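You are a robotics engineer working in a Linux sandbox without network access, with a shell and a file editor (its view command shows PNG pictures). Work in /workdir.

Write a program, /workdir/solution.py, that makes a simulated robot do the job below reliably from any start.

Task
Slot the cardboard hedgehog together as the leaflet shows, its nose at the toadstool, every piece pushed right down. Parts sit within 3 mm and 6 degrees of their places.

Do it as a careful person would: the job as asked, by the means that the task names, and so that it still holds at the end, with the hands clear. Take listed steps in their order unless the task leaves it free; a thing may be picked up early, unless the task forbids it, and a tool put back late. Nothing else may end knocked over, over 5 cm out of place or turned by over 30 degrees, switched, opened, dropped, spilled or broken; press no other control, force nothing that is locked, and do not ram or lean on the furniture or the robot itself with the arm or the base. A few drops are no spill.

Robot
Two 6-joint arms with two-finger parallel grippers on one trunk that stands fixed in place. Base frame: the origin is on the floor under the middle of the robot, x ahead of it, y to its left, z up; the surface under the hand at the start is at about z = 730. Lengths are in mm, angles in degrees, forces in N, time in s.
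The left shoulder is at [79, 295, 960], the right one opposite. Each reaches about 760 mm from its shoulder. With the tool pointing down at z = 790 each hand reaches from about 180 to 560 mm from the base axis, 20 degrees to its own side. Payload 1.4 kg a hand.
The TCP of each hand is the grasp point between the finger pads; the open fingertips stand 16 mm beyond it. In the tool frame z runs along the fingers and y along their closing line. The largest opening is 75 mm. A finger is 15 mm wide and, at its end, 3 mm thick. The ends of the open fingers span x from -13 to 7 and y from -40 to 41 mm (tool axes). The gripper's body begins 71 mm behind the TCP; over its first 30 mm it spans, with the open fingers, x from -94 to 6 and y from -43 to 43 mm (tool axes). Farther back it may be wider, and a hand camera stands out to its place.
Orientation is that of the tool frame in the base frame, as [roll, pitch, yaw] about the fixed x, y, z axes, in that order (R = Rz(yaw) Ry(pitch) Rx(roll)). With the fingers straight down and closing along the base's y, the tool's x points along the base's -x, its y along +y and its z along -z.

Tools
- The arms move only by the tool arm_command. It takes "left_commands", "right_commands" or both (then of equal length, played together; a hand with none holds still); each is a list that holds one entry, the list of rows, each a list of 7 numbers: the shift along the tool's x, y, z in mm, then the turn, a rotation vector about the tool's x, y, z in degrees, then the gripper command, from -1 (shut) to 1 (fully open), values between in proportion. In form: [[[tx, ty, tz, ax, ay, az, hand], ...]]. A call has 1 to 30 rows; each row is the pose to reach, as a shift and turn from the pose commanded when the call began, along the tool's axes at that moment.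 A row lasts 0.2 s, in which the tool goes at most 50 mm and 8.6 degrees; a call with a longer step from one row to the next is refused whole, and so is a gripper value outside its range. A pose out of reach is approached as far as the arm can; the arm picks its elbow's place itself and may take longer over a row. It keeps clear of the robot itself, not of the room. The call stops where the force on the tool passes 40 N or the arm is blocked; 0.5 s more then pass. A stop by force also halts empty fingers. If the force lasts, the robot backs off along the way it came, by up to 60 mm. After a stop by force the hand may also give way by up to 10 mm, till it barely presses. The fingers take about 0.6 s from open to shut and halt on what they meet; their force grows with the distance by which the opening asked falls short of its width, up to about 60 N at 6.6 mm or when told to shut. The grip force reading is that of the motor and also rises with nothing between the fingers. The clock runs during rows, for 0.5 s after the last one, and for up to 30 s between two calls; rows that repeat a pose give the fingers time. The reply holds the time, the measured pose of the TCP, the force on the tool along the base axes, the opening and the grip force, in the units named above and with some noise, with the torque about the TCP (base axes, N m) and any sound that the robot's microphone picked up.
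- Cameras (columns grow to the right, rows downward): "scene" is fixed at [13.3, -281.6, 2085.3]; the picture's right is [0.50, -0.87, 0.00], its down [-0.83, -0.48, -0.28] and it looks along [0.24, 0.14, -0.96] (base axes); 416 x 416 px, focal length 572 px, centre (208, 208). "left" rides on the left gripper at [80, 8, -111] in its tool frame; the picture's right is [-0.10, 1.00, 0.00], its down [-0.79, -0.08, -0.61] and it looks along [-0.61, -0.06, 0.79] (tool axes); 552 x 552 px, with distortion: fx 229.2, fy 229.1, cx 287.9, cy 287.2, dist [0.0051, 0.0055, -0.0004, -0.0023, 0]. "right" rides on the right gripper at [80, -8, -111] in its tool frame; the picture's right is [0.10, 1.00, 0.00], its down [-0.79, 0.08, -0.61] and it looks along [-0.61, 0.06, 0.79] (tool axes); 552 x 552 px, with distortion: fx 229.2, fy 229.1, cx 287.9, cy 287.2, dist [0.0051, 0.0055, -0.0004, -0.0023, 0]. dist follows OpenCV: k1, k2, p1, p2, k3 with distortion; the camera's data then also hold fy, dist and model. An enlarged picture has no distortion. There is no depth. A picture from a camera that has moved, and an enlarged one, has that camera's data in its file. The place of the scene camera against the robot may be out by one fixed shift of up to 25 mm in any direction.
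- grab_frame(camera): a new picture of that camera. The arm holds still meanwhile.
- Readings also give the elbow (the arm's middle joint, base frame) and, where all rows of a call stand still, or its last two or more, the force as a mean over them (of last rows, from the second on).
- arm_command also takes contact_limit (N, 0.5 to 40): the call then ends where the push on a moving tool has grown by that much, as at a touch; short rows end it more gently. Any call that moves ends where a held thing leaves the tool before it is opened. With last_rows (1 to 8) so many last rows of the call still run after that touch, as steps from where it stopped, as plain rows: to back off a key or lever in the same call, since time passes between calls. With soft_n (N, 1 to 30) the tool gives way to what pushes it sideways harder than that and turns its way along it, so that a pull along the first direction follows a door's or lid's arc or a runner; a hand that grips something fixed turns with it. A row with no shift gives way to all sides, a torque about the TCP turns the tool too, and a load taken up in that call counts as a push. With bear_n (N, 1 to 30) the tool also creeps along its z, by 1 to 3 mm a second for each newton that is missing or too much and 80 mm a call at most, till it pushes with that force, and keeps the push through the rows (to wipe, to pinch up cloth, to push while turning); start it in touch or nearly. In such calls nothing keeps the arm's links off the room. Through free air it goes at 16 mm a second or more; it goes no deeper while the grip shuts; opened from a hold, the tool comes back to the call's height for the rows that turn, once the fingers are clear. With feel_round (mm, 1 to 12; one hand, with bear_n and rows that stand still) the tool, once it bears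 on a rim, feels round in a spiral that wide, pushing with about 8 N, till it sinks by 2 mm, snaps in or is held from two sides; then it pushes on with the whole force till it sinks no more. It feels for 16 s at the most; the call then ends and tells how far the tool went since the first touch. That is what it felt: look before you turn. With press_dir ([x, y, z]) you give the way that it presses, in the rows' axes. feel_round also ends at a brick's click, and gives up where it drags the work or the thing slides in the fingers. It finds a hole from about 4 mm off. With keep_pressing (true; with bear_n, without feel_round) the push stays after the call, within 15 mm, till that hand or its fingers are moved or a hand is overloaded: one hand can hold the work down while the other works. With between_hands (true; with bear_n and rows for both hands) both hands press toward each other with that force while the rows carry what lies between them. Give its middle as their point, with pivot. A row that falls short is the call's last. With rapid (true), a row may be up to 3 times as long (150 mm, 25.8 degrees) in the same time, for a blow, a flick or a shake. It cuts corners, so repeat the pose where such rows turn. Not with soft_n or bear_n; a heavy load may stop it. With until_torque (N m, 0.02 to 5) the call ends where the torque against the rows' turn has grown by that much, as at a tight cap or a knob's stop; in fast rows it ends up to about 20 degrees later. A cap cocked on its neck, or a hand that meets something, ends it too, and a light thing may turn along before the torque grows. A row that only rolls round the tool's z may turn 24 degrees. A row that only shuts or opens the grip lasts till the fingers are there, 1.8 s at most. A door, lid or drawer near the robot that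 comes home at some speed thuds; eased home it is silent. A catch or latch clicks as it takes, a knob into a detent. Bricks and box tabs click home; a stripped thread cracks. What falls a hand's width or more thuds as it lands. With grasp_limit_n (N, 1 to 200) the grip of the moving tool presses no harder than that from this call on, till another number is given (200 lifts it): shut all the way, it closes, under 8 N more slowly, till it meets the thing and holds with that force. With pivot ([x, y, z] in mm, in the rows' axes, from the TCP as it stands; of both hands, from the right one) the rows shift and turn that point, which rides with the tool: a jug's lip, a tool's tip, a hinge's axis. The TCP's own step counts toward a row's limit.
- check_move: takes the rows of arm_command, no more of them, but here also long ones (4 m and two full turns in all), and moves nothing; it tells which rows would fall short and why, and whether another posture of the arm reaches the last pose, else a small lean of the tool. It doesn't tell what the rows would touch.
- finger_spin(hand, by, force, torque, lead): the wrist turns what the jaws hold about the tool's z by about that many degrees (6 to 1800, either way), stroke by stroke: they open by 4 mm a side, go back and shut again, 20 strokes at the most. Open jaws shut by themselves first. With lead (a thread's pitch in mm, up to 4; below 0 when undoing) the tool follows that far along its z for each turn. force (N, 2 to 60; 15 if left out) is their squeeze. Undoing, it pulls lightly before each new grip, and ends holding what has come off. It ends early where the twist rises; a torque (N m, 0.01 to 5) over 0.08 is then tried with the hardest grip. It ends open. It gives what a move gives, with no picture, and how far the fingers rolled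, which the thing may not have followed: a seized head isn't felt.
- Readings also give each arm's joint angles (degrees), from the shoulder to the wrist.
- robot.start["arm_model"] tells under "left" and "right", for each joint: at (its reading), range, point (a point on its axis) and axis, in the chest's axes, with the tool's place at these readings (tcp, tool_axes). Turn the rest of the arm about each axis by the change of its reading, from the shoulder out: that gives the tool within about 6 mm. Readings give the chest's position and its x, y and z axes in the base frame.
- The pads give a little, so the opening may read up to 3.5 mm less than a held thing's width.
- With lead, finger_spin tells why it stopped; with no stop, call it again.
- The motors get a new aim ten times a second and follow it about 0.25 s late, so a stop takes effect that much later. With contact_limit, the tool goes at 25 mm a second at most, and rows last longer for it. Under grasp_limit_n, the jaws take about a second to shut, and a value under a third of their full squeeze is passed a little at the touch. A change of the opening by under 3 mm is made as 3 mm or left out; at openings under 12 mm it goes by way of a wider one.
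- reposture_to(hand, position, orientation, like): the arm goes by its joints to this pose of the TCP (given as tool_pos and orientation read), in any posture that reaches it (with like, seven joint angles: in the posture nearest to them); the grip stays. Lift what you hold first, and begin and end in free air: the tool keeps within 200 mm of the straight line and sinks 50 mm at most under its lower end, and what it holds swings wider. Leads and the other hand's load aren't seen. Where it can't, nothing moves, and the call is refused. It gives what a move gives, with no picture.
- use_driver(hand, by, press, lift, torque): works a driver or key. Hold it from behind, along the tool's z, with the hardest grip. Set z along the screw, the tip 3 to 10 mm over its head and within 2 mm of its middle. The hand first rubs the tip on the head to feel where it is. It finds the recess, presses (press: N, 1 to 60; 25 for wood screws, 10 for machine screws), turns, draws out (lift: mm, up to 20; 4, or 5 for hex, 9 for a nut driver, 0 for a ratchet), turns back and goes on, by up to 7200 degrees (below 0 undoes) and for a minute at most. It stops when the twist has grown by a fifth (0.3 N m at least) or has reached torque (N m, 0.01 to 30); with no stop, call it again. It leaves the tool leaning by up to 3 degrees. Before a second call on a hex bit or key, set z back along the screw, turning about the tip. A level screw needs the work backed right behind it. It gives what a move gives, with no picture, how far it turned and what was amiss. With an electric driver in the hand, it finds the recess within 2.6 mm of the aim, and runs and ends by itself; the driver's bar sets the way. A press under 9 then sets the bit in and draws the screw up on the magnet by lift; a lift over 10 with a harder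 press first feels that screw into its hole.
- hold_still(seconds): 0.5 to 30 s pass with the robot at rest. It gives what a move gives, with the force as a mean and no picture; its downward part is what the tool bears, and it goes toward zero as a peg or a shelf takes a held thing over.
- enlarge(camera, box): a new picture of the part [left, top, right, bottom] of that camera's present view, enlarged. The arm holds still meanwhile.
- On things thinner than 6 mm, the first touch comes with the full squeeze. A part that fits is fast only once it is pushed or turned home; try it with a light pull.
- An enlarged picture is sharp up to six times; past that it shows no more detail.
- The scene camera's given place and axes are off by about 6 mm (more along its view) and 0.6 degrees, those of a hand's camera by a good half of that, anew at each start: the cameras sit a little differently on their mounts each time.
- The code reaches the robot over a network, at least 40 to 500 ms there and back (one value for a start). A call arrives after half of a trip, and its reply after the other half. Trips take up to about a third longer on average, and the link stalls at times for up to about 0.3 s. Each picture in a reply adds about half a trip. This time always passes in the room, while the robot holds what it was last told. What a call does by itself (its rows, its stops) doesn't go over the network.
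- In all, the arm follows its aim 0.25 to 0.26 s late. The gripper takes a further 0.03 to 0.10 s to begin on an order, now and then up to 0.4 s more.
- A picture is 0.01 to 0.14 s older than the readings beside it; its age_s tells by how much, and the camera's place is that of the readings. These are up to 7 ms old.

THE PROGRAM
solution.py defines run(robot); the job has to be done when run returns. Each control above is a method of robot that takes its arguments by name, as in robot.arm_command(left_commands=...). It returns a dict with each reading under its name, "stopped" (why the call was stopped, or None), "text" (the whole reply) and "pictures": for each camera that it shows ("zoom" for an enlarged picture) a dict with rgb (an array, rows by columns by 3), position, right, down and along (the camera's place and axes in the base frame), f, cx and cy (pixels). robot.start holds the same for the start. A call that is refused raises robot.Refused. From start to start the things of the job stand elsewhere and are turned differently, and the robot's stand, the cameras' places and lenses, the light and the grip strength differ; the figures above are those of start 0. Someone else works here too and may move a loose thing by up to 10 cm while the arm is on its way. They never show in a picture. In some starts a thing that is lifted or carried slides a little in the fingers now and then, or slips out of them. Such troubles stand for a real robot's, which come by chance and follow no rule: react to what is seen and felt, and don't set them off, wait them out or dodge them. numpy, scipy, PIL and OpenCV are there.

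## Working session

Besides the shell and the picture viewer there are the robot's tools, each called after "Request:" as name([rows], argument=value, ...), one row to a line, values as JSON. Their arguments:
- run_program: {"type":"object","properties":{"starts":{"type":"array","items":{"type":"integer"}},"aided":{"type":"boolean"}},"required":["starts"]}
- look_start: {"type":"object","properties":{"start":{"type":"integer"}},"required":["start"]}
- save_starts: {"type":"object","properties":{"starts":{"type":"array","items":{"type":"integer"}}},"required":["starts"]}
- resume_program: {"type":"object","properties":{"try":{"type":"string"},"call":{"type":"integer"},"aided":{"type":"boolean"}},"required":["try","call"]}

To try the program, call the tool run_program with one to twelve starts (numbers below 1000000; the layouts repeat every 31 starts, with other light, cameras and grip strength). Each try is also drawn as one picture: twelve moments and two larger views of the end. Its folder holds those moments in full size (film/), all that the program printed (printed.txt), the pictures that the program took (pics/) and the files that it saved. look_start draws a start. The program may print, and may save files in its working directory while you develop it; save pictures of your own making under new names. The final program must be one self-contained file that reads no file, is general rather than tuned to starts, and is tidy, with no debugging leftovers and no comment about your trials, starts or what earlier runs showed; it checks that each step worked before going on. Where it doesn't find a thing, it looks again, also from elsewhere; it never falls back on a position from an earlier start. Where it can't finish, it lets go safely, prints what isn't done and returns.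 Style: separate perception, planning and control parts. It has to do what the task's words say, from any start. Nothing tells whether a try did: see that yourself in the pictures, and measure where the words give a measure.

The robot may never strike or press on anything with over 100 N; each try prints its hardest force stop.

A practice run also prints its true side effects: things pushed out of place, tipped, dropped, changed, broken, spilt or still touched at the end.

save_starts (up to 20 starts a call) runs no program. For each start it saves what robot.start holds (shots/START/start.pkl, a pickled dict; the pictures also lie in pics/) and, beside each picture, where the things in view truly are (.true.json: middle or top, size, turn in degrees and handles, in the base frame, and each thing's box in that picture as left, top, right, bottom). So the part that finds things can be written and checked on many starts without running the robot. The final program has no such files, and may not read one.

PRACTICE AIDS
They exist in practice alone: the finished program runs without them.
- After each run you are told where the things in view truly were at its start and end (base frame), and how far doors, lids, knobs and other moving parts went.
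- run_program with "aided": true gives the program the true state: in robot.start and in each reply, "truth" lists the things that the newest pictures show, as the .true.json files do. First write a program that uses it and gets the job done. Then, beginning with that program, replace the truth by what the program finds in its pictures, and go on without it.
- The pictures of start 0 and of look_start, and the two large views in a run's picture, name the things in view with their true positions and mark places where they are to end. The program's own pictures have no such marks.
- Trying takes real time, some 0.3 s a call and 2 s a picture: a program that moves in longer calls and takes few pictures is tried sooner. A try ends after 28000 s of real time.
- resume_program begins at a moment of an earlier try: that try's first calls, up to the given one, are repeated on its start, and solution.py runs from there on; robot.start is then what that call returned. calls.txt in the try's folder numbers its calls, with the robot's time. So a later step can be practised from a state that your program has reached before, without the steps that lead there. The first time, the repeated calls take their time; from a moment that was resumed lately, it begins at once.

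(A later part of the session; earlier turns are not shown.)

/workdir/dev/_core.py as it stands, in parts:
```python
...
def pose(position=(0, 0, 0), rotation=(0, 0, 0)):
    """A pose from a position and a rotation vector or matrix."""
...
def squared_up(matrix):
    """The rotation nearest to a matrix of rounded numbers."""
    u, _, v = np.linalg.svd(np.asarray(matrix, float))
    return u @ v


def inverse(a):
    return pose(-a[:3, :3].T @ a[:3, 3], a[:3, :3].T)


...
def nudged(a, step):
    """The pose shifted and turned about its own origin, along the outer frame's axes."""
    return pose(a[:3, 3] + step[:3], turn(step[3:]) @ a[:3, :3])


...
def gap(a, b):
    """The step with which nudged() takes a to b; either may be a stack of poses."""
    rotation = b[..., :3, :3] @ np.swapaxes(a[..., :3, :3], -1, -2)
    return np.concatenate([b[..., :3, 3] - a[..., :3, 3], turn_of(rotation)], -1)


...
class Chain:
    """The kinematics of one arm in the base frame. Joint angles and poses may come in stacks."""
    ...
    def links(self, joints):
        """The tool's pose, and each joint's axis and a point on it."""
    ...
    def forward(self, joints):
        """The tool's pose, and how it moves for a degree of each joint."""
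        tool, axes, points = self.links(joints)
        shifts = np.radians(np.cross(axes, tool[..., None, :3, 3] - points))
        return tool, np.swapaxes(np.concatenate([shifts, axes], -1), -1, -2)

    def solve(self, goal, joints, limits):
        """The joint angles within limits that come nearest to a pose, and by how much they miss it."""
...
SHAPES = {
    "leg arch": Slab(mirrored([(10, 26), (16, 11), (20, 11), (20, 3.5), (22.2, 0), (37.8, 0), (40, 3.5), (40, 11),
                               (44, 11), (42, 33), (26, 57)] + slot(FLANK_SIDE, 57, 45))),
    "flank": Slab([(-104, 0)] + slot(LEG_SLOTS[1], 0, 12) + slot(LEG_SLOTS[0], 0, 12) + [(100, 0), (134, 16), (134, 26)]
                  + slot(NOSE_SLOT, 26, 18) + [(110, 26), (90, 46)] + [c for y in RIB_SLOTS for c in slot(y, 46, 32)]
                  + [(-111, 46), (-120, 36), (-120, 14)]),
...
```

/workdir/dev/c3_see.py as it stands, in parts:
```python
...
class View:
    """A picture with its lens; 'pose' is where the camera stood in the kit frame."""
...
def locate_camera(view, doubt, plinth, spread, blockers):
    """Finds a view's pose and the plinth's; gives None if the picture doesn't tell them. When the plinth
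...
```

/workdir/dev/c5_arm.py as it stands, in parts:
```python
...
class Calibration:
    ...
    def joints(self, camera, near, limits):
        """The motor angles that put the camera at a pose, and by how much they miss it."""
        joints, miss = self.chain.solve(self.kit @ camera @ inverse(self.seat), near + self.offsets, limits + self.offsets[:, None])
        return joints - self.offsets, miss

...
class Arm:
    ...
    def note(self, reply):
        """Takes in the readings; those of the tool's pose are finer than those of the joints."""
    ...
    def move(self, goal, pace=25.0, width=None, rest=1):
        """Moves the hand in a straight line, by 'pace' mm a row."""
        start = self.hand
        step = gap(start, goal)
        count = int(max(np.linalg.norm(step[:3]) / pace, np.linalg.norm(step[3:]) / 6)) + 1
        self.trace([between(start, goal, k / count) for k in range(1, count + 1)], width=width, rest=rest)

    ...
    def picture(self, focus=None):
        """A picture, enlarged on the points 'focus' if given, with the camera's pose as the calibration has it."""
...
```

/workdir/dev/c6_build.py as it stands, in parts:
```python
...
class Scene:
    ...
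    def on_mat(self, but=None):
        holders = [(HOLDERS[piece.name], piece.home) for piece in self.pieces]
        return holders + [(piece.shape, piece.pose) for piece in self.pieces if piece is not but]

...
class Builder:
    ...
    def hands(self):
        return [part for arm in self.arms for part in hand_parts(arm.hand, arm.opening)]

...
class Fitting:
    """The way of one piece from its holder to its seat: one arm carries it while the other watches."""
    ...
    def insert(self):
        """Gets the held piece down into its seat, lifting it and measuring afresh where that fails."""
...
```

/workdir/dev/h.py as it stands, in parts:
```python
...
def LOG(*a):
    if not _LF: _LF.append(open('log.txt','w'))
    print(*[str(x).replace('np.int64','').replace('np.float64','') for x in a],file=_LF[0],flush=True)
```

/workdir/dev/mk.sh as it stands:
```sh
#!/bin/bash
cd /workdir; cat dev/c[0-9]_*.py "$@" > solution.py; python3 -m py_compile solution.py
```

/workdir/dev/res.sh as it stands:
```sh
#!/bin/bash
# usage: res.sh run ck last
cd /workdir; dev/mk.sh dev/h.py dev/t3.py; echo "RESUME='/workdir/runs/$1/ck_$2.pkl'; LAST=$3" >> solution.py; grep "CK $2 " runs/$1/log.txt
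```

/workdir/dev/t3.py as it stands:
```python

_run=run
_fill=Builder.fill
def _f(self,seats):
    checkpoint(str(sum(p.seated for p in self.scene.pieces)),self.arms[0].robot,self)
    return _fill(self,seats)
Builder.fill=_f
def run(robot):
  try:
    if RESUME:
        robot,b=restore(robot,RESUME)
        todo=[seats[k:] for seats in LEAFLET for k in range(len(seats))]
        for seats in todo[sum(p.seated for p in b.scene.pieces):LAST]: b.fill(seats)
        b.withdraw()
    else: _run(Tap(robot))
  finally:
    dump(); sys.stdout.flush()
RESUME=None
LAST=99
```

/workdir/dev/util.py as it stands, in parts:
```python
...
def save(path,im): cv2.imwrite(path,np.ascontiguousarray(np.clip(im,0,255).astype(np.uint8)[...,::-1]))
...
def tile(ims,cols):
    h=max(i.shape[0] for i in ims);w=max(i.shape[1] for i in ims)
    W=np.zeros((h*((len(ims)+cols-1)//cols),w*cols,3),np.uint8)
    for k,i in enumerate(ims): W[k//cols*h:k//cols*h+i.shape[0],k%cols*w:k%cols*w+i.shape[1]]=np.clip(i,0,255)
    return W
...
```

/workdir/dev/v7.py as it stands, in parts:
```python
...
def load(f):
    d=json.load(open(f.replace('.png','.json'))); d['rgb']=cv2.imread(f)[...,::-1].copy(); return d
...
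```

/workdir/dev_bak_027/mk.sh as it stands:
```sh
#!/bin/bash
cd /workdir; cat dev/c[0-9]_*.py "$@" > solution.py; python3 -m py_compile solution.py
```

Request:
resume_program(try="028_start110", call=122)

```text
start 110: the program crashed; ended at 245 s after 28 calls; force stops 2, the hardest at 40 N; side effects: hog side is still touched; picture: runs/029_start110/film.png
truly, at the start (base frame, mm): leg arch middle [550.0, 260.0, 778.0], turned -90.0 degrees; leg arch middle [550.0, -360.0, 778.0], turned -90.0 degrees; hedgehog flank middle [400.0, -43.0, 773.0], turned -90.0 degrees; hedgehog flank middle [345.0, -43.0, 773.0], turned -90.0 degrees; yellow spiny rib middle [550.0, 170.0, 777.0], turned -90.0 degrees; orange spiny rib middle [550.0, 125.0, 781.0], turned -90.0 degrees; red spiny rib middle [385.0, 215.0, 785.0], turned -90.0 degrees; brown spiny rib middle [385.0, 125.0, 788.0], turned -90.0 degrees; brown spiny rib middle [385.0, -315.0, 788.0], turned -90.0 degrees; red spiny rib middle [385.0, -225.0, 785.0], turned -90.0 degrees; orange spiny rib middle [550.0, -270.0, 781.0], turned -90.0 degrees; yellow spiny rib middle [385.0, -270.0, 777.0], turned -90.0 degrees; ear piece middle [550.0, 215.0, 775.0], turned -90.0 degrees; nose piece middle [550.0, -225.0, 767.0], turned -90.0 degrees; card apple middle [385.0, -360.0, 783.0], turned 0.0 degrees; card toadstool middle [385.0, 260.0, 776.0], turned 0.0 degrees
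truly, at the end (base frame, mm): leg arch middle [525.0, -4.0, 785.0], turned -90.0 degrees; leg arch middle [525.0, -119.0, 785.0], turned -90.0 degrees; hedgehog flank middle [534.0, -43.0, 826.0], turned -90.0 degrees; hedgehog flank middle [345.0, -43.0, 773.0], turned -90.0 degrees; yellow spiny rib middle [550.0, 170.0, 777.0], turned -90.0 degrees; orange spiny rib middle [550.0, 125.0, 781.0], turned -90.0 degrees; red spiny rib middle [385.0, 215.0, 785.0], turned -90.0 degrees; brown spiny rib middle [385.0, 125.0, 788.0], turned -90.0 degrees; brown spiny rib middle [385.0, -315.0, 788.0], turned -90.0 degrees; red spiny rib middle [385.0, -225.0, 785.0], turned -90.0 degrees; orange spiny rib middle [550.0, -270.0, 781.0], turned -90.0 degrees; yellow spiny rib middle [385.0, -270.0, 777.0], turned -90.0 degrees; ear piece middle [550.0, 215.0, 775.0], turned -90.0 degrees; nose piece middle [550.0, -225.0, 767.0], turned -90.0 degrees; card apple middle [385.0, -360.0, 783.0], turned 0.0 degrees; card toadstool middle [385.0, 260.0, 776.0], turned 0.0 degrees
e @ self.grip, pace=3)
    ~~~~~~~~~~~~~^^^^^^^^^^^^^^^^^^^^^^^^^^^^^^^^^^^^^^^^^
  File "solution.py", line 1093, in move
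    self.trace([between(start, goal, k / count) for k in range(1, count + 1)], width=width, rest=rest)
    ~~~~~~~~~~^^^^^^^^^^^^^^^^^^^^^^^^^^^^^^^^^^^^^^^^^^^^^^^^^^^^^^^^^^^^^^^^^^^^^^^^^^^^^^^^^^^^^^^^
  File "solution.py", line 1086, in trace
    self.follow(postures, width, bends, rest)
    ~~~~~~~~~~~^^^^^^^^^^^^^^^^^^^^^^^^^^^^^^
  File "solution.py", line 1061, in follow
    self.play(self.within_row_limits(aims) + aims[-1:] * rest, width)
    ~~~~~~~~~^^^^^^^^^^^^^^^^^^^^^^^^^^^^^^^^^^^^^^^^^^^^^^^^^^^^^^^^
  File "solution.py", line 1050, in play
    raise Trouble(f"the {self.side} arm was stopped")
<run_path>.Trouble: the right arm was stopped

During handling of the above exception, another exception occurred:

Traceback (most recent call last):
  File "solution.py", line 1639, in run
    for seats in todo[sum(p.seated for p in b.scene.pieces):LAST]: b.fill(seats)
                                                                   ~~~~~~^^^^^^^
  File "solution.py", line 1632, in _f
    return _fill(self,seats)
  File "solution.py", line 1324, in fill
    fitting.abandon()
    ~~~~~~~~~~~~~~~^^
  File "solution.py", line 1545, in abandon
    self.lift_clear()
    ~~~~~~~~~~~~~~~^^
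  File "solution.py", line 1500, in lift_clear
    self.arm.move(raised(self.arm.hand, max(self.seat.depth + 14 - self.offset()[2], 0)), pace=4)
    ~~~~~~~~~~~~~^^^^^^^^^^^^^^^^^^^^^^^^^^^^^^^^^^^^^^^^^^^^^^^^^^^^^^^^^^^^^^^^^^^^^^^^^^^^^^^^
  File "solution.py", line 1093, in move
    self.trace([between(start, goal, k / count) for k in range(1, count + 1)], width=width, rest=rest)
    ~~~~~~~~~~^^^^^^^^^^^^^^^^^^^^^^^^^^^^^^^^^^^^^^^^^^^^^^^^^^^^^^^^^^^^^^^^^^^^^^^^^^^^^^^^^^^^^^^^
  File "solution.py", line 1086, in trace
    self.follow(postures, width, bends, rest)
    ~~~~~~~~~~~^^^^^^^^^^^^^^^^^^^^^^^^^^^^^^
  File "solution.py", line 1061, in follow
    self.play(self.within_row_limits(aims) + aims[-1:] * rest, width)
    ~~~~~~~~~^^^^^^^^^^^^^^^^^^^^^^^^^^^^^^^^^^^^^^^^^^^^^^^^^^^^^^^^
  File "solution.py", line 1050, in play
    raise Trouble(f"the {self.side} arm was stopped")
<run_path>.Trouble: the right arm was stopped
```

```bash
cd /workdir; cut -c1-200 runs/029_start110/log.txt; grep -n "right look\|fingers" runs/028_start110/log.txt | cut -c1-150 | head -22
```

```text
CK 2 call 122
===== flank right 22.1 [-1.  0. 21.] [ 0.26  0.   -0.97]
     J l 7 [ 15.7  27.8  67.6  57.3  53.1 -48.2] [-0.4 -0.1  0.5 -0.3 -0.2 -0.2] [5. 0. 2.]
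post left [-20. 153. 259.] [ 0.17 -0.66 -0.73] [ 16.  28.  68.  57.  53. -48.]
left look [ 0.4 -0.5 -0.1 -0.1 -0.1  0.1] doubt 5.6 1.2 190 89 1.0 0.68 [ 9.8  0.1 -0. ]
     J r 23 [ 39.2  30.5  96.   33.5  79.9 -47.8] [ 0.3 -0.3  0.  -0.2  0.1 -0. ] [ 0. -0.  0.]
right look [ 3.   2.1  0.2  0.2  0.4 -0.2] doubt 9.2 3.3 116 175 1.0 0.69 [9.7 0.1 0. ]
measure flank [-0.1  5.  -0.1 -0.2  0.1  0. ] [0.56] [([-0.6, -0.3, 0.0], [0.28]), ([-0.8, 0.4, 0.0], [0.38]), ([0.1, -6.0, 0.0], [0.32])]
     J r 5 [ 40.1  32.7 101.8  25.   80.6 -47.1] [ 0.3  0.4  0.1 -0.4  0.4  0.1] [-1. -1.  1.]
right look [ 1.8  0.4 -0.3  0.  -0.   0.1] doubt 3.7 1.8 65 155 1.0 0.88 [9.8 0.1 0. ]
     J r 4 [ 40.4  33.8 102.5  23.2  81.  -47. ] [ 0.2  0.   0.4 -0.4  0.1  0.1] [-2. -3.  1.]
     J r 8 [ 40.5  33.7 103.   22.7  81.3 -46.9] [ 0.1  0.2 -0.1  0.  -0.2 -0. ] [1. 0. 0.]
right look [-0.   0.4 -0.7  0.  -0.  -0. ] doubt 3.2 0.8 73 159 1.0 0.88 [9.8 0.2 0.1]
took [ 0.2 -0.2 -1.2 -0.4  0.3 -0.1] 4.2 [1.0, 0.0, 0.0]
     J r 9 [ 40.6  29.7 100.5  29.3  81.6 -46.9] [ 0.1 -0.3 -0.2  0.1 -0.1  0.1] [ 1.  0. -1.]
     J r 11 [ 30.4  52.9  48.1  59.8  78.1 -57.2] [-0.3  1.6 -1.2  0.7  1.1 -0.3] [-7. -4.  0.]
left look [-0.2  0.7 -0.3 -0.   0.1  0.1] doubt 3.0 0.7 162 285 1.0 0.81 [ 9.7  0.1 -0. ]
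   again [((5), (116), (0.09), (0.14)), ((137), (202), (0.46), (0.38)), ((79), (157), (0.67), (0.15))]
right look UNSOUND 6.0
  at [ 6.1  1.9 47.1 -0.3 -1.7  0.2] [-7.4, -4.3, 0.4]
measure flank [ 4.3  0.5 -2.3  0.  -1.8 -0.2] [0.07 0.56] []
   again [((0), (92), (0.05), (0.2)), ((152), (300), (1.0), (0.67)), ((138), (180), (1.0), (0.08))]
right look [-11.2  -5.7  -4.7  -0.7   0.3   0.3] doubt 6.0 17.5 152 300 1.0 0.67 [9.7 0.2 0. ]
  at [-1.1 14.5 41.   0.  -1.   0.6] [-7.4, -4.3, 0.4]
measure flank [-0.1  0.2  0.3  0.4  0.1 -0. ] [0.67 0.6 ] []
     J r 8 [ 30.   58.5  41.1  61.8  79.1 -57.3] [-0.2  0.1 -0.4  0.   0.3  0.1] [-4. -3. -2.]
  glided [ 0.  0. 28.] [-1.9  1.4 25.3  0.5  0.3  0. ] [-4.5, -2.7, -1.6]
     J r 3 [ 30.   58.5  40.4  61.8  79.1 -57.1] [ 0.  -0.4  0.2 -0.3  0.1  0. ] [-1. -0. -1.]
  glided [ 0.  0. 28.] [ 0.2 -1.2 28.8 -0.1 -0.  -0.1] [-1.1, -0.4, -1.2]
     J r 2 [ 30.1  58.4  41.   61.6  79.1 -57.4] [ 0.1 -0.4  0.1 -0.2 -0.   0.1] [-7. -4. -2.]
  glided [ 0.  0. 28.] [-0.   0.3 26.5  0.1  0.1  0.3] [-6.7, -4.4, -1.8]
right look [-6.4 -4.3  2.2  0.5 -0.3 -0.4] doubt 3.3 5.6 140 292 1.0 0.7 [9.8 0.2 0. ]
  at [-3.3  5.3 29.6 -0.2 -0.4 -0.1] [-6.7, -4.4, -1.8]
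     J r 4 [ 30.1  60.4  35.1  62.4  79.4 -57.1] [ 0.2  2.2 -1.6  3.   0.1 -0.4] [-10.  -6.  -2.]
  glided [ 0.  0. 28.] [  5.3 -11.5  39.9  -3.1  -1.7  -0.4] [-10.4, -6.2, -1.5]
     J r 7 [ 30.2  61.8  37.4  62.1  79.  -57.6] [ 0.2  1.1 -4.2  3.5  0.1 -0.1] [-17. -10.  -6.]
  glided [ 0.  0. 28.] [ 0.6  0.1 17.3 -0.  -0.3  0.2] [-16.8, -10.1, -5.8]
right look [-6.1 -2.5 -2.4  0.1 -0.3  0.1] doubt 3.1 5.7 138 261 1.0 0.69 [9.8 0.2 0. ]
  at [-1.6  5.7 15.1 -0.3 -0.4  0.3] [-16.8, -10.1, -5.8]
     J r 6 [ 30.1  62.   37.5  61.4  79.4 -57.5] [ -0.1   6.8 -16.   10.6   0.1   0.2] [ 6.  3. -0.]
STOPPED stopped in row 4 (right hand): the force on the tool passed its limit at 40 N (the readings are from after the stop); the commanded pose is now the measured one [ -0.1   6.8 -16.   10.6   0.1 
MISHAP the right arm was stopped
     J r 8 [ 30.1  61.7  37.3  60.8  79.5 -57.4] [-0.1  2.2 -8.7  8.1  0.2 -0. ] [ 6.  4. -1.]
STOPPED stopped in row 6 (right hand): the force on the tool passed its limit at 40 N (the readings are from after the stop); the commanded pose is now the measured one [-0.1  2.2 -8.7  8.1  0.2 -0. ]
4:right look [ 0.   0.4  0.  -0.  -0.  -0. ] doubt 3.0 0.2 288 550 1.0 0.83 [10.1  0.3  0. ]
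10:right look [ 3.3  3.1 -2.8 -2.3  0.  -0.1] doubt 12.4 8.8 281 430 1.0 0.78 [10.   0.4 -0. ]
11:right look [  2.2  -2.6 -15.7  -1.4  -0.5   0.7] doubt 12.5 15.6 287 333 0.99 0.68 [10.1  0.3  0. ]
12:right look [-3.   3.1  5.9  0.3 -0.1 -0.4] doubt 9.8 7.7 288 450 1.0 0.74 [10.1  0.4  0. ]
13:right look [ 0.3  2.6 -0.2  0.1  0.1 -0. ] doubt 6.0 3.1 280 442 1.0 0.69 [10.1  0.3 -0. ]
14:right look [-0.8  2.9  0.5 -0.1 -0.1 -0. ] doubt 5.6 2.2 258 295 1.0 0.7 [10.1  0.1 -0. ]
17:fingers [-0.09 -1.5   7.86  0.06 -0.29 -0.01] 0.9825581395348837
18:right look [ 2.5 -5.4  0.1 -0.1  0.2  0.1] doubt 8.8 5.8 241 595 1.0 0.83 [10.1  0.3 -0. ]
19:fingers [-1.17 -0.3   3.31  0.37  0.19 -0.35] 0.9709302325581395
23:right look [ 2.1 -1.5 -2.2  0.3  0.5 -0.2] doubt 15.3 2.1 249 154 1.0 0.72 [10.1  0.3  0. ]
29:right look [ 0.5  0.2 -0.3  0.1 -0.   0.2] doubt 3.0 0.6 211 315 1.0 0.76 [10.2  0.4 -0. ]
48:right look [ 0.2  0.3 -0.1  0.   0.   0.1] doubt 3.0 0.5 208 323 1.0 0.77 [9.9 1.  0. ]
56:right look [-1.5  3.2  1.5 -0.1  0.1  0.2] doubt 9.1 4.0 71 398 1.0 0.88 [9.9 0.9 0. ]
58:right look [ 1.1 -0.1  0.5 -0.1 -0.1 -0. ] doubt 3.8 1.7 36 337 1.0 0.9 [9.9 0.9 0. ]
59:right look [ 0.8 -0.5  0.2  0.1  0.  -0.1] doubt 3.2 0.8 32 321 1.0 0.87 [9.9 0.9 0. ]
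62:right look [-1.3 -1.7 -1.6 -0.2 -0.   0.1] doubt 6.0 3.3 168 376 1.0 0.79 [9.9 1.  0. ]
66:right look [ 2.   0.3 -0.1 -0.1  0.1 -0.1] doubt 4.0 1.6 173 322 1.0 0.81 [9.9 1.  0. ]
69:right look [-0.1 -0.1  0.1  0.1 -0.1  0. ] doubt 3.0 0.4 186 330 1.0 0.84 [9.9 1.  0. ]
76:right look [-1.3 -0.9 -0.4  0.1  0.   0.1] doubt 3.9 1.6 163 378 1.0 0.83 [9.9 0.9 0. ]
80:right look [ 1.1  0.8  0.  -0.2  0.  -0.1] doubt 3.9 1.1 188 315 1.0 0.78 [9.9 0.9 0. ]
83:right look [ 0.5  0.3  0.6 -0.  -0.1 -0.1] doubt 3.0 1.1 189 320 1.0 0.81 [9.9 0.9 0. ]
89:right look [-0.6 -0.9  0.9  0.1 -0.1  0. ] doubt 3.8 1.1 139 275 1.0 0.82 [9.8 0.3 0. ]
```

```bash
cd /workdir; ls runs/029_start110/film runs/029_start110/pics | head -50; python3 - <<'E'
import sys; sys.path.insert(0,'dev')
from util import *
fs=sorted(glob.glob('runs/029_start110/film/*'))
ims=[cv2.imread(f)[...,::-1] for f in fs]
print([i.shape for i in ims])
save('pics/m.png',tile([ims[k] for k in (4,7,-1)],3))
E
```

```text
runs/029_start110/film:
00_0s.png
01_22s.png
02_34s.png
03_52s.png
04_74s.png
05_97s.png
06_115s.png
07_137s.png
08_154s.png
09_188s.png
10_210s.png
11_245s.png

runs/029_start110/pics:
147_zoom.json
147_zoom.png
150_left.json
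150_left.png
152_right.json
152_right.png
153_zoom.json
153_zoom.png
155_right.json
155_right.png
159_right.json
159_right.png
162_zoom.json
162_zoom.png
163_right.json
163_right.png
164_zoom.json
164_zoom.png
165_zoom.json
165_zoom.png
166_right.json
166_right.png
167_zoom.json
167_zoom.png
168_zoom.json
168_zoom.png
173_right.json
173_right.png
176_right.json
176_right.png
[(400, 640, 3), (400, 640, 3), (400, 640, 3), (400, 640, 3), (400, 640, 3), (400, 640, 3), (400, 640, 3), (400, 640, 3), (400, 640, 3), (400, 640, 3), (400, 640, 3), (400, 640, 3)]
```

View /workdir/pics/m.png

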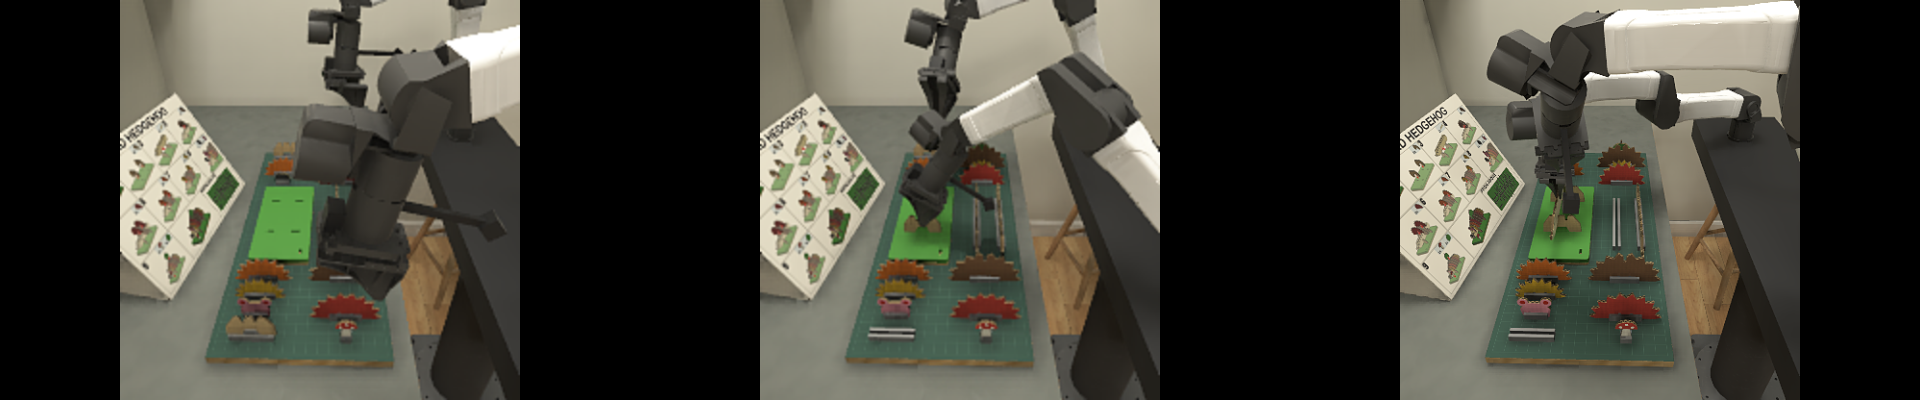

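```bash
cd /workdir; tail -29 runs/029_start110/calls.txt | head -22 | tr '\n' ';'; cat > solution.py <<'E'
import numpy as np
def run(robot):
    r=robot.hold_still(seconds=1)
    print(r['text'][:1500])
    for c in ('scene','left','right'): robot.grab_frame(camera=c)
    robot.enlarge(camera='scene',box=[120,60,320,260])
E
```

```text
122 206.5 s enlarge;123 210.0 s arm_command;124 210.2 s grab_frame;125 215.7 s arm_command;126 215.9 s grab_frame;127 216.4 s enlarge;128 218.7 s arm_command;129 218.9 s grab_frame;130 220.6 s arm_command;131 223.3 s arm_command;132 223.5 s grab_frame;133 226.3 s arm_command;134 229.2 s arm_command;135 229.4 s enlarge;136 229.9 s grab_frame;137 230.6 s enlarge;138 230.9 s enlarge;139 231.5 s grab_frame;140 232.2 s enlarge;141 232.5 s enlarge;142 235.2 s arm_command;143 236.5 s arm_command;
```

Request:
resume_program(try="029_start110", call=134)

```text
start 110: the program ran to its end; ended at 232 s after 5 calls; force stops 0; side effects: hog side is still touched; picture: runs/030_start110/film.png
truly, at the start (base frame, mm): leg arch middle [550.0, 260.0, 778.0], turned -90.0 degrees; leg arch middle [550.0, -360.0, 778.0], turned -90.0 degrees; hedgehog flank middle [400.0, -43.0, 773.0], turned -90.0 degrees; hedgehog flank middle [345.0, -43.0, 773.0], turned -90.0 degrees; yellow spiny rib middle [550.0, 170.0, 777.0], turned -90.0 degrees; orange spiny rib middle [550.0, 125.0, 781.0], turned -90.0 degrees; red spiny rib middle [385.0, 215.0, 785.0], turned -90.0 degrees; brown spiny rib middle [385.0, 125.0, 788.0], turned -90.0 degrees; brown spiny rib middle [385.0, -315.0, 788.0], turned -90.0 degrees; red spiny rib middle [385.0, -225.0, 785.0], turned -90.0 degrees; orange spiny rib middle [550.0, -270.0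, 781.0], turned -90.0 degrees; yellow spiny rib middle [385.0, -270.0, 777.0], turned -90.0 degrees; ear piece middle [550.0, 215.0, 775.0], turned -90.0 degrees; nose piece middle [550.0, -225.0, 767.0], turned -90.0 degrees; card apple middle [385.0, -360.0, 783.0], turned 0.0 degrees; card toadstool middle [385.0, 260.0, 776.0], turned 0.0 degrees
truly, at the end (base frame, mm): leg arch middle [525.0, -4.0, 785.0], turned -90.0 degrees; leg arch middle [524.0, -119.0, 785.0], turned -90.0 degrees; hedgehog flank middle [521.0, -45.0, 854.0], turned -89.0 degrees; hedgehog flank middle [345.0, -43.0, 773.0], turned -90.0 degrees; yellow spiny rib middle [550.0, 170.0, 777.0], turned -90.0 degrees; orange spiny rib middle [550.0, 125.0, 781.0], turned -90.0 degrees; red spiny rib middle [385.0, 215.0, 785.0], turned -90.0 degrees; brown spiny rib middle [385.0, 125.0, 788.0], turned -90.0 degrees; brown spiny rib middle [385.0, -315.0, 788.0], turned -90.0 degrees; red spiny rib middle [385.0, -225.0, 785.0], turned -90.0 degrees; orange spiny rib middle [550.0, -270.0, 781.0], turned -90.0 degrees; yellow spiny rib middle [385.0, -270.0, 777.0], turned -90.0 degrees; ear piece middle [550.0, 215.0, 775.0], turned -90.0 degrees; nose piece middle [550.0, -225.0, 767.0], turned -90.0 degrees; card apple middle [385.0, -360.0, 783.0], turned 0.0 degrees; card toadstool middle [385.0, 260.0, 776.0], turned 0.0 degrees
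t: 230.9
left_tool_pos: [493.5, 103.5, 1014.7]
left_orientation: [-178.9, 44.7, 107.6]
left_wrist_force: [0.2, -0.2, -0.1]
left_mean force: [0.23, -0.13, 0.26]
left_moment: [0.02, 0.0, 0.0]
left_opening: 12.2
left_grasp_force: 0.0
left_joint angles: [15.5, 27.7, 0.0, 67.9, 57.1, 53.1, -48.2]
left_elbow: [198.1, 262.1, 1194.1]
right_tool_pos: [528.6, -30.3, 887.6]
right_orientation: [-169.9, 19.4, -88.6]
right_wrist_force: [-3.2, -0.3, -0.2]
right_mean force: [-5.79, -2.84, -1.1]
right_moment: [0.06, 0.01, 0.01]
right_opening: 4.2
right_grasp_force: 51.1
right_joint angles: [30.2, 54.0, 0.0, 47.2, 60.4, 78.3, -57.6]
right_elbow: [262.0, -181.9, 1115.0]
chest position: [0.2, -0.1, 959.9]
chest axes: [[1.0, 0.0, 0.0], [0.0, 1.0, 0.0], [0.0, 0.0, 1.0]]
```

```bash
cd /workdir; python3 - <<'E'
import sys; sys.path.insert(0,'dev')
from util import *
fs=sorted(glob.glob('runs/030_start110/pics/*.png')); print(fs)
ims=[cv2.imread(f)[...,::-1] for f in fs]
save('pics/m.png',tile([255*(i/255)**.6 for i in ims[-4:]],2))
E
```

```text
['runs/030_start110/pics/165_scene.png', 'runs/030_start110/pics/166_left.png', 'runs/030_start110/pics/167_right.png', 'runs/030_start110/pics/168_zoom.png']
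```

View /workdir/pics/m.png

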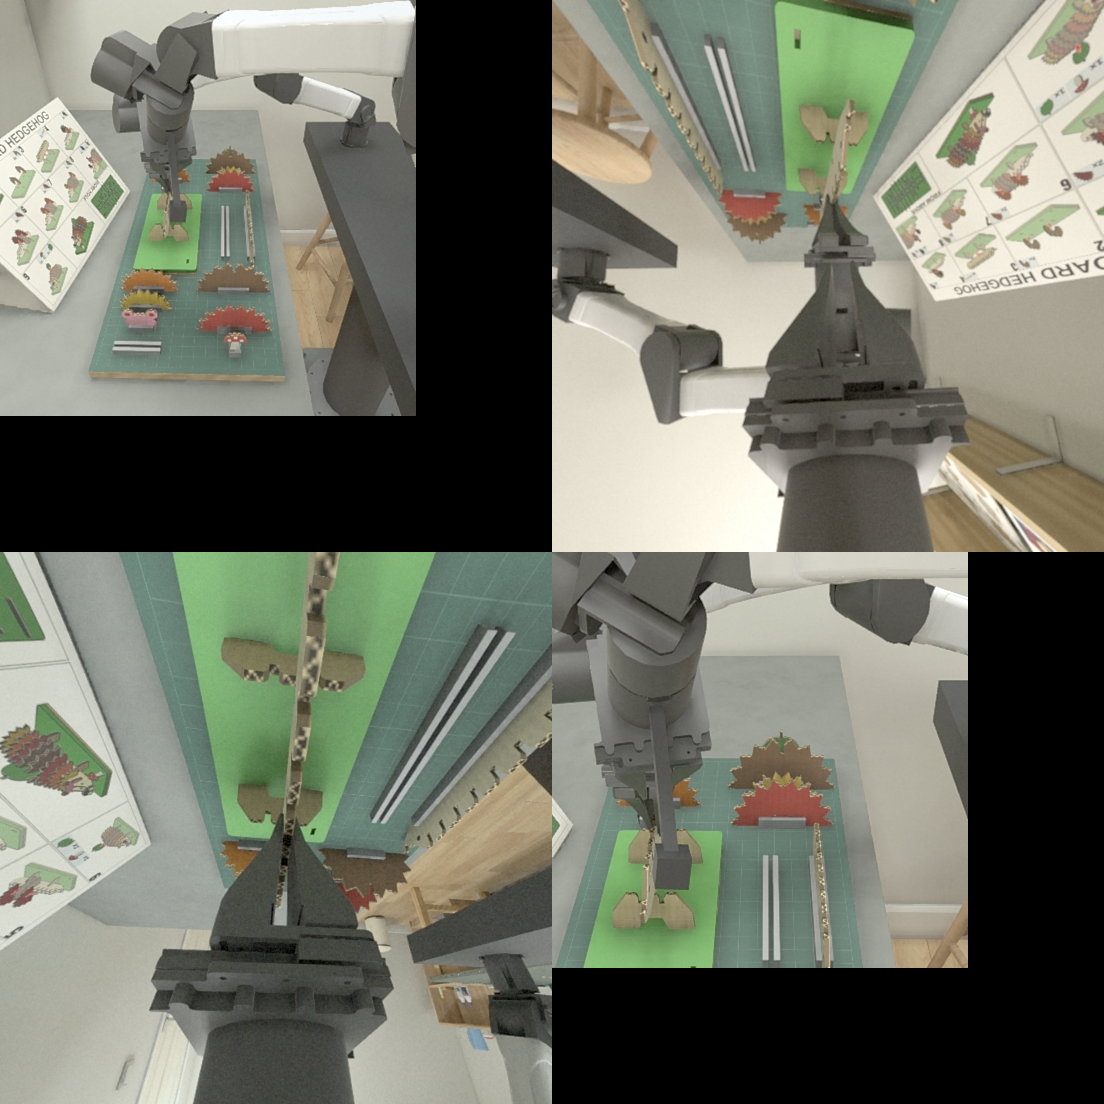

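```bash
cd /workdir; python3 - <<'E'
import sys; sys.path.insert(0,'dev')
from util import *
st=pickle.load(open('shots/17/start.pkl','rb'))
ch=Chain(st,'right')
tool0=pose(st['right_tool_pos'],Rotation.from_euler('xyz',st['right_orientation'],degrees=True).as_matrix())
mount=inverse(tool0)@View(st['pictures']['right']).reported
for n,J in ((152,[39.2,30.5,96,33.5,79.9,-47.8]),(159,[40.5,33.7,103,22.7,81.3,-46.9]),(163,[30.4,52.9,48.1,59.8,78.1,-57.2]),(166,[30.4,52.9,48.1,59.8,78.1,-57.2]),(173,[30.1,58.4,41,61.6,79.1,-57.4]),(176,[30.2,61.8,37.4,62.1,79,-57.6])):
    d=json.load(open(f'runs/029_start110/pics/{n}_right.json'))
    P=pose(d['position'],squared_up(np.transpose([d['right'],d['down'],d['along']])))
    print(n,P[:3,3],gap(ch.links(np.array(J,float))[0]@mount,P).round(1),d.get('age_s'))
print(ch.points.round(),ch.axes.round(2),ch.home)
E
```

```text
152 [ 395.3 -136.6  926.5] [-1.   0.1  0.   0.   0.1  0. ] 0.027
159 [ 385.7 -135.8  879.9] [-0.4 -0.5 -0.5 -0.   0.1 -0.1] 0.023
163 [ 515.4 -145.4  964.4] [-2.3 -4.1 -4.6 -0.9  1.1 -0.4] 0.021
166 [ 519.6 -143.3  965. ] [ 1.9 -2.  -4.  -0.6  0.5 -0. ] 0.033
173 [ 530.8 -139.4  956.7] [ 0.1 -1.  -0.1 -0.1  0.1 -0.1] 0.038
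176 [ 536.6 -134.2  943.7] [-0.2 -0.2 -0.4 -0.1  0.1 -0. ] 0.045
[[  60. -300.  919.]
 [  78. -308.  960.]
 [ 101. -318. 1223.]
 [ 332. -419. 1207.]
 [ 367. -435. 1133.]
 [ 331. -419. 1098.]] [[ 0.    0.    1.  ]
 [ 0.4   0.92  0.  ]
 [ 0.4   0.92  0.  ]
 [ 0.4   0.92  0.  ]
 [-0.92  0.4   0.01]
 [-0.01 -0.   -1.  ]] [-23.74   5.47 101.89  72.98  90.23 -24.04]
```

```bash
cd /workdir; dev/res.sh 028_start110 2 3; cat >> solution.py <<'E'
def _ins(self):
    arm=self.arm; b=self.builder
    LOG('calib',arm.calibration.values.round(1))
    def still():
        r=arm.robot.hold_still(seconds=1.5); arm.note(r)
        LOG('   still',arm.joints.round(1),(arm.aim-arm.joints).round(1),r['right_mean force'],r['left_mean force'],r['right_tool_pos'])
    still()
    cal=arm.calibration
    v=arm.picture(); fix=locate_camera(v,20,b.scene.plinth,b.scene.plinth_spread,b.scene.on_mat()+b.hands()); cam=v.pose
    base=arm.hand
    for dz,dxs in ((0,(-30,-20,-10,0,8)),(60,(-30,-20,-10,0,8,16)),(-10,(-20,-10,0,8))):
        for dx in dxs:
            try: arm.move(pose((dx,0,dz))@base,pace=4)
            except Trouble as t: LOG(t)
            still()
            v=arm.picture(); g=v.pose; fix=locate_camera(v,20,b.scene.plinth,b.scene.plinth_spread,b.scene.on_mat()+b.hands())
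            LOG('dz',dz,'dx',dx,'cam',v.pose[:3,3].round(1),'err',gap(g,v.pose).round(1),fix and fix[3:5])
    raise SystemExit
Fitting.insert=_ins
E
```

```text
CK 2 call 122
```

Request:
resume_program(try="028_start110", call=122)

```text
start 110: the program ran to its end; ended at 300 s after 57 calls; force stops 1, the hardest at 40 N; side effects: hog side is still touched; picture: runs/031_start110/film.png
truly, at the start (base frame, mm): leg arch middle [550.0, 260.0, 778.0], turned -90.0 degrees; leg arch middle [550.0, -360.0, 778.0], turned -90.0 degrees; hedgehog flank middle [400.0, -43.0, 773.0], turned -90.0 degrees; hedgehog flank middle [345.0, -43.0, 773.0], turned -90.0 degrees; yellow spiny rib middle [550.0, 170.0, 777.0], turned -90.0 degrees; orange spiny rib middle [550.0, 125.0, 781.0], turned -90.0 degrees; red spiny rib middle [385.0, 215.0, 785.0], turned -90.0 degrees; brown spiny rib middle [385.0, 125.0, 788.0], turned -90.0 degrees; brown spiny rib middle [385.0, -315.0, 788.0], turned -90.0 degrees; red spiny rib middle [385.0, -225.0, 785.0], turned -90.0 degrees; orange spiny rib middle [550.0, -270.0, 781.0], turned -90.0 degrees; yellow spiny rib middle [385.0, -270.0, 777.0], turned -90.0 degrees; ear piece middle [550.0, 215.0, 775.0], turned -90.0 degrees; nose piece middle [550.0, -225.0, 767.0], turned -90.0 degrees; card apple middle [385.0, -360.0, 783.0], turned 0.0 degrees; card toadstool middle [385.0, 260.0, 776.0], turned 0.0 degrees
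truly, at the end (base frame, mm): leg arch middle [525.0, -4.0, 785.0], turned -90.0 degrees; leg arch middle [524.0, -119.0, 785.0], turned -90.0 degrees; hedgehog flank middle [527.0, -47.0, 848.0], turned -90.0 degrees; hedgehog flank middle [345.0, -43.0, 773.0], turned -90.0 degrees; yellow spiny rib middle [550.0, 170.0, 777.0], turned -90.0 degrees; orange spiny rib middle [550.0, 125.0, 781.0], turned -90.0 degrees; red spiny rib middle [385.0, 215.0, 785.0], turned -90.0 degrees; brown spiny rib middle [385.0, 125.0, 788.0], turned -90.0 degrees; brown spiny rib middle [385.0, -315.0, 788.0], turned -90.0 degrees; red spiny rib middle [385.0, -225.0, 785.0], turned -90.0 degrees; orange spiny rib middle [550.0, -270.0, 781.0], turned -90.0 degrees; yellow spiny rib middle [385.0, -270.0, 777.0], turned -90.0 degrees; ear piece middle [550.0, 215.0, 775.0], turned -90.0 degrees; nose piece middle [550.0, -225.0, 767.0], turned -90.0 degrees; card apple middle [385.0, -360.0, 783.0], turned 0.0 degrees; card toadstool middle [385.0, 260.0, 776.0], turned 0.0 degrees
```

```bash
cd /workdir; grep -v "  J " runs/031_start110/log.txt | tail -34 | cut -c1-170
```

```text
   still [ 32.   45.6  61.9  54.   78.8 -55.9] [ 0.2 -0.7  0.7 -0.9  0.1  0.2] [1.82, 0.81, 0.31] [-0.55, 0.01, -0.2] [497.5, -29.2, 888.9]
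dz 0 dx -30 cam [  -9.8 -116.5  205.2] err [-6.5 -3.6 -0.5 -0.1  0.  -0.1] ((132), (296))
   still [ 31.5  47.   58.9  54.7  78.5 -56.5] [-0.2  0.5 -0.6  0.4 -0.1 -0.1] [-1.91, -0.92, -0.57] [-0.48, -0.05, -0.28] [508.5, -29.7, 891.8]
dz 0 dx -20 cam [  -1.7 -115.7  206.8] err [-7.6 -3.4  0.2 -0.2 -0.  -0. ] ((139), (309))
   still [ 30.9  49.7  54.4  56.5  78.4 -57. ] [-0.2  0.6 -1.1  1.  -0.1 -0.2] [-2.34, -1.17, -0.4] [-0.64, -0.03, 0.06] [519.0, -30.1, 891.0]
dz 0 dx -10 cam [   7.5 -116.4  205.2] err [-8.7 -4.1 -0.2 -0.2  0.   0. ] ((149), (286))
   still [ 30.5  52.8  48.5  59.7  78.4 -57.6] [-0.3  0.6 -0.8  0.6 -0.1 -0.3] [-3.24, -1.58, -1.0] [-0.55, -0.12, -0.03] [527.1, -29.7, 891.1]
dz 0 dx 0 cam [  13.5 -116.3  205.2] err [-11.8  -5.3  -1.1  -0.2  -0.1  -0. ] ((148), (294))
   still [ 29.9  55.7  43.7  62.2  78.3 -58.1] [-0.3  0.5 -1.2  0.6 -0.2 -0.3] [-5.59, -2.79, -1.7] [-0.46, -0.05, -0.32] [534.6, -31.9, 888.8]
dz 0 dx 8 cam [  17.9 -119.6  202.5] err [-15.4  -7.3  -2.1  -0.2  -0.1  -0. ] ((151), (301))
   still [ 32.   45.6  48.4  67.2  78.5 -55.9] [ 0.2 -0.6 -0.   0.   0.2  0.1] [2.43, 1.24, 0.4] [-0.38, -0.02, -0.15] [496.0, -30.1, 948.6]
dz 60 dx -30 cam [ -13.5 -118.   262.3] err [-10.8  -5.2  -2.2  -0.2  -0.   -0. ] ((147), (302))
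   still [ 31.5  48.3  42.6  69.2  78.5 -56.4] [-0.2  0.2  0.1  0.5  0.  -0.3] [-1.83, -0.81, -0.72] [-0.33, 0.02, -0.16] [508.2, -29.2, 954.0]
dz 60 dx -20 cam [  -6.4 -117.2  265.1] err [-14.1  -6.6  -3.   -0.3  -0.   -0. ] ((154), (292))
   still [ 30.9  51.7  37.1  66.6  78.5 -57. ] [-0.3  0.6 -1.4  6.6 -0.2 -0.4] [-6.29, -3.39, -4.2] [-0.48, -0.13, -0.09] [534.7, -20.0, 956.4]
dz 60 dx -10 cam [  10.8 -113.3  256.6] err [-18.5  -9.5  -6.3  -0.2  -0.6  -0.1] ((158), (271))
STOPPED stopped in row 5 (right hand): the force on the tool passed its limit at 40 N (the readings are from after the stop); the commanded pose is now the measured one [
the right arm was stopped
   still [ 30.2  56.8  34.5  62.2  78.  -58. ] [-0.1  0.4  0.1 -0.4 -0.   0. ] [4.04, 2.32, 0.35] [0.0, 0.01, 0.03] [559.0, -12.7, 929.9]
dz 60 dx 0 cam [  25.8 -110.5  223.6] err [-25.8 -12.7  -8.9  -0.3   0.1  -0.1] ((147), (249))
the right arm can't reach far enough
   still [ 30.2  56.8  34.4  62.2  78.  -58. ] [-0.1  0.4  0.2 -0.4 -0.   0. ] [4.03, 2.37, 0.42] [0.0, 0.04, 0.06] [559.0, -12.7, 930.0]
dz 60 dx 8 cam [  26.  -110.6  223.7] err [-25.6 -12.8  -9.   -0.3   0.1  -0.1] ((147), (252))
the right arm can't reach far enough
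   still [ 30.2  56.7  34.5  62.3  78.  -58.1] [-0.   0.5  0.1 -0.6  0.   0. ] [0.49, 0.31, -0.93] [0.17, -0.04, 0.07] [558.5, -13.0, 930.3]
dz 60 dx 16 cam [  25.4 -110.9  224.3] err [-25.9 -12.8  -8.7  -0.3   0.   -0.1] ((147), (252))
   still [ 31.4  46.3  60.4  53.7  78.5 -56.7] [ 0.3  1.4 -0.6 -0.3  0.2  0.2] [1.8, 0.94, 0.25] [-0.11, -0.16, 0.1] [506.9, -29.8, 891.4]
dz -10 dx -20 cam [  -2.  -118.1  205.4] err [-6.9 -4.  -0.4 -0.2  0.1 -0.1] ((139), (300))
   still [ 30.9  48.8  55.8  55.5  78.4 -57.2] [-0.1  2.1 -0.8  0.  -0.1 -0.1] [-1.85, -1.0, -0.49] [-0.23, -0.07, 0.04] [518.5, -30.3, 892.3]
dz -10 dx -10 cam [   6.8 -117.   206. ] err [-8.5 -4.2 -0.  -0.2 -0.1  0. ] ((150), (289))
   still [ 30.4  52.3  49.5  58.6  78.4 -57.6] [-0.3  1.7  0.2 -0.7 -0.2 -0.2] [-3.04, -1.14, -1.0] [0.03, -0.08, -0.19] [528.9, -29.8, 892.1]
dz -10 dx 0 cam [  14.7 -116.7  205.4] err [-11.4  -5.2  -0.8  -0.2  -0.   -0. ] ((152), (283))
   still [ 29.8  53.9  47.3  59.2  78.1 -58. ] [-0.2  2.8 -2.1  0.7 -0.1 -0.4] [-2.73, -1.04, -0.55] [0.0, 0.13, 0.14] [535.0, -31.9, 888.4]
dz -10 dx 8 cam [  19.1 -119.4  201. ] err [-12.9  -5.9  -1.2  -0.3  -0.    0. ] ((150), (298))
```

```bash
cd /workdir
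cat dev/pl.py | head -40; cat > dev/ck.py <<'E'
from util import *
import _core
class Tap:
    def __setstate__(s,d): s.__dict__.update(d)
def loadck(path):
    class U(pickle.Unpickler):
        def persistent_load(self,p): return (Tap if p[1]=='Tap' else getattr(_core,p[1])) if p[0]=='cls' else SHAPES[p[1]]
    return U(open(path,'rb')).load()[1]
def lastck(run): return loadck(max(glob.glob(run+'/ck_*.pkl'),key=lambda f:int(f.split('_')[-1][:-4])))
def allsightings(run):
    out={0:{},1:{}}
    for f in glob.glob(run+'/ck_*.pkl'):
        b=loadck(f)
        for k,a in enumerate(b.arms):
            for q,c in a.calibration.sightings: out[k][tuple(np.round(q/4).astype(int))]=(q,c)
    return b,[list(o.values()) for o in out.values()]
E
cat > dev/fitm.py <<'E'
from ck import *
from scipy.optimize import least_squares
def models(ch,seat0,kit0):
    def fin(x,T): return inverse(nudged(kit0,x[6:12]))@T@nudged(seat0,x[:6])
    def A(x,q): return fin(x,ch.links(q+x[12:18])[0])
    def mk(frame,lam,offs):
        def B(x,q):
            T,J=ch.forward(q); w=np.zeros((len(q),6))
            w[:,3:]=x[12:15] if frame=='base' else T[:,:3,:3]@x[12:15]
            if frame=='both': w[:,3:]+=x[21:24]
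            W=np.array([1,1,1,3,3,3.])[:,None]; Jw=J*W
            d=np.linalg.solve(np.swapaxes(Jw,1,2)@Jw+lam*np.eye(6),np.swapaxes(Jw,1,2)@(w[...,None]*W))[...,0]
            return fin(x,ch.links(q+d+(x[15:21] if offs else 0))[0])
        return B
    def C(x,q):
        d=x[18]/np.sin(np.radians(q[:,2:3]/2))**3*np.array([0,-.5,1,-.5,0,0])*0.2
        return fin(x,ch.links(q+x[12:18]+d)[0])
    return {'A':(A,18),'C':(C,19),'Bbase':(mk('base',1e-3,0),15),'Btool':(mk('tool',1e-3,0),15),'Bbase+o':(mk('base',1e-3,1),21),'Btool+o':(mk('tool',1e-3,1),21),'Bboth+o':(mk('both',1e-3,1),24)}
for run in sys.argv[1:]:
    b,S=allsightings(run)
    for a,s in zip(b.arms,S):
        q,c=map(np.array,zip(*s)); row=[]
        for n,(m,k) in models(a.chain,a.mount,a.calibration.nominal_kit).items():
            pr=np.r_[4,4,4,.5,.5,.5,25,25,25,.2,.2,4,[4]*12][:k]
            f=lambda x:np.r_[(gap(m(x,q),c)*[1,1,1,5,5,5]).ravel(),x/pr]
            r=least_squares(f,np.zeros(k)+.01,loss='soft_l1'); e=r.fun[:-k].reshape(-1,6)
            row.append(f'{n} {np.sqrt((e[:,:3]**2).sum(1).mean()):.1f}/{np.sqrt((e[:,3:]**2).sum(1).mean())/5:.2f}')
            if n=='C': ex=r.x[12:].round(1)
        print(run[-4:],a.side[0],len(q),int(q[:,2].min()),*row,ex)
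E
python3 dev/fitm.py runs/028_start{102,112,103,109,105,107}
```

```text
import sys; sys.path.insert(0,'/workdir/dev')
from util import *
ims=[]
st=pickle.load(open('shots/7/start.pkl','rb')); ch=Chain(st,'right')
log=pickle.load(open(f'runs/018_start7/out.pkl','rb'))['log']; 
A=ch.links(log[:,:6])[0]; Q=ch.links(log[:,6:12])[0]
a=gap(A[0],A); q=gap(A[0],Q)
for k in list(range(0,26))+list(range(60,72)): print(a[k].round(2),(q-a)[k].round(2))
print((q-a).std(0))
t102 l 44 39 A 0.7/0.16 C 0.7/0.16 Bbase 1.1/0.66 Btool 1.5/0.79 Bbase+o 0.7/0.16 Btool+o 0.7/0.16 Bboth+o 0.7/0.16 [-0.4  1.   0.1  0.3 -1.7  1.2  0. ]
t102 r 52 45 A 0.7/0.18 C 0.7/0.18 Bbase 1.5/0.54 Btool 2.0/0.58 Bbase+o 0.7/0.18 Btool+o 0.7/0.18 Bboth+o 0.7/0.17 [ 0.6  0.6 -0.1  1.3 -0.6  4.3  0.1]
t112 l 48 35 A 0.8/0.17 C 0.7/0.17 Bbase 3.2/0.83 Btool 3.2/1.48 Bbase+o 0.8/0.17 Btool+o 0.8/0.17 Bboth+o 0.8/0.17 [-0.2  0.8  0.2 -3.6 -1.8  2.   0.5]
t112 r 54 39 A 0.6/0.19 C 0.6/0.19 Bbase 1.8/0.21 Btool 2.8/0.40 Bbase+o 0.6/0.19 Btool+o 0.6/0.19 Bboth+o 0.6/0.19 [-0.2  1.2  0.7 -2.4  0.3 -4.7  0. ]
t103 l 50 44 A 0.7/0.15 C 0.7/0.15 Bbase 2.6/0.74 Btool 2.6/1.11 Bbase+o 0.7/0.15 Btool+o 0.7/0.16 Bboth+o 0.7/0.15 [ 0.5  0.4 -0.1 -2.1 -1.7  4.2  0.2]
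t103 r 55 45 A 0.7/0.18 C 0.7/0.18 Bbase 1.6/0.50 Btool 1.8/0.53 Bbase+o 0.7/0.17 Btool+o 0.7/0.18 Bboth+o 0.7/0.17 [-0.4  0.7  0.5  0.8 -0.1 -1.3  0.1]
t109 l 42 23 A 1.0/0.20 C 0.8/0.20 Bbase 3.0/0.75 Btool 3.4/0.99 Bbase+o 1.0/0.19 Btool+o 0.7/0.20 Bboth+o 0.7/0.19 [-0.4  0.5  0.4  2.5 -0.5  0.4  0.4]
t109 r 62 43 A 0.6/0.16 C 0.6/0.16 Bbase 1.0/0.52 Btool 1.2/0.65 Bbase+o 0.6/0.16 Btool+o 0.6/0.16 Bboth+o 0.6/0.16 [-1.2  0.4  0.4 -0.9 -1.4 -2.2  0.1]
t105 l 52 48 A 0.7/0.19 C 0.7/0.19 Bbase 2.5/0.78 Btool 3.7/0.84 Bbase+o 0.7/0.18 Btool+o 0.7/0.18 Bboth+o 0.7/0.18 [ 0.4  0.   0.4 -2.6  1.8 -3.9  0.2]
t105 r 38 42 A 0.7/0.17 C 0.7/0.17 Bbase 1.3/0.47 Btool 1.5/0.56 Bbase+o 0.7/0.16 Btool+o 0.7/0.17 Bboth+o 0.7/0.16 [ 1.4 -0.1  0.   0.7  1.8  2.7  0.1]
t107 l 17 22 A 1.2/0.20 C 1.0/0.20 Bbase 3.4/0.98 Btool 3.5/1.13 Bbase+o 1.1/0.20 Btool+o 0.8/0.20 Bboth+o 0.9/0.19 [-0.4  0.9  0.1  2.8 -1.2  0.3  0.3]
t107 r 30 44 A 0.8/0.14 C 0.7/0.14 Bbase 2.0/0.84 Btool 3.3/0.91 Bbase+o 0.7/0.13 Btool+o 0.8/0.14 Bboth+o 0.7/0.13 [0.8 0.5 0.2 1.2 1.7 1.8 0.2]
```

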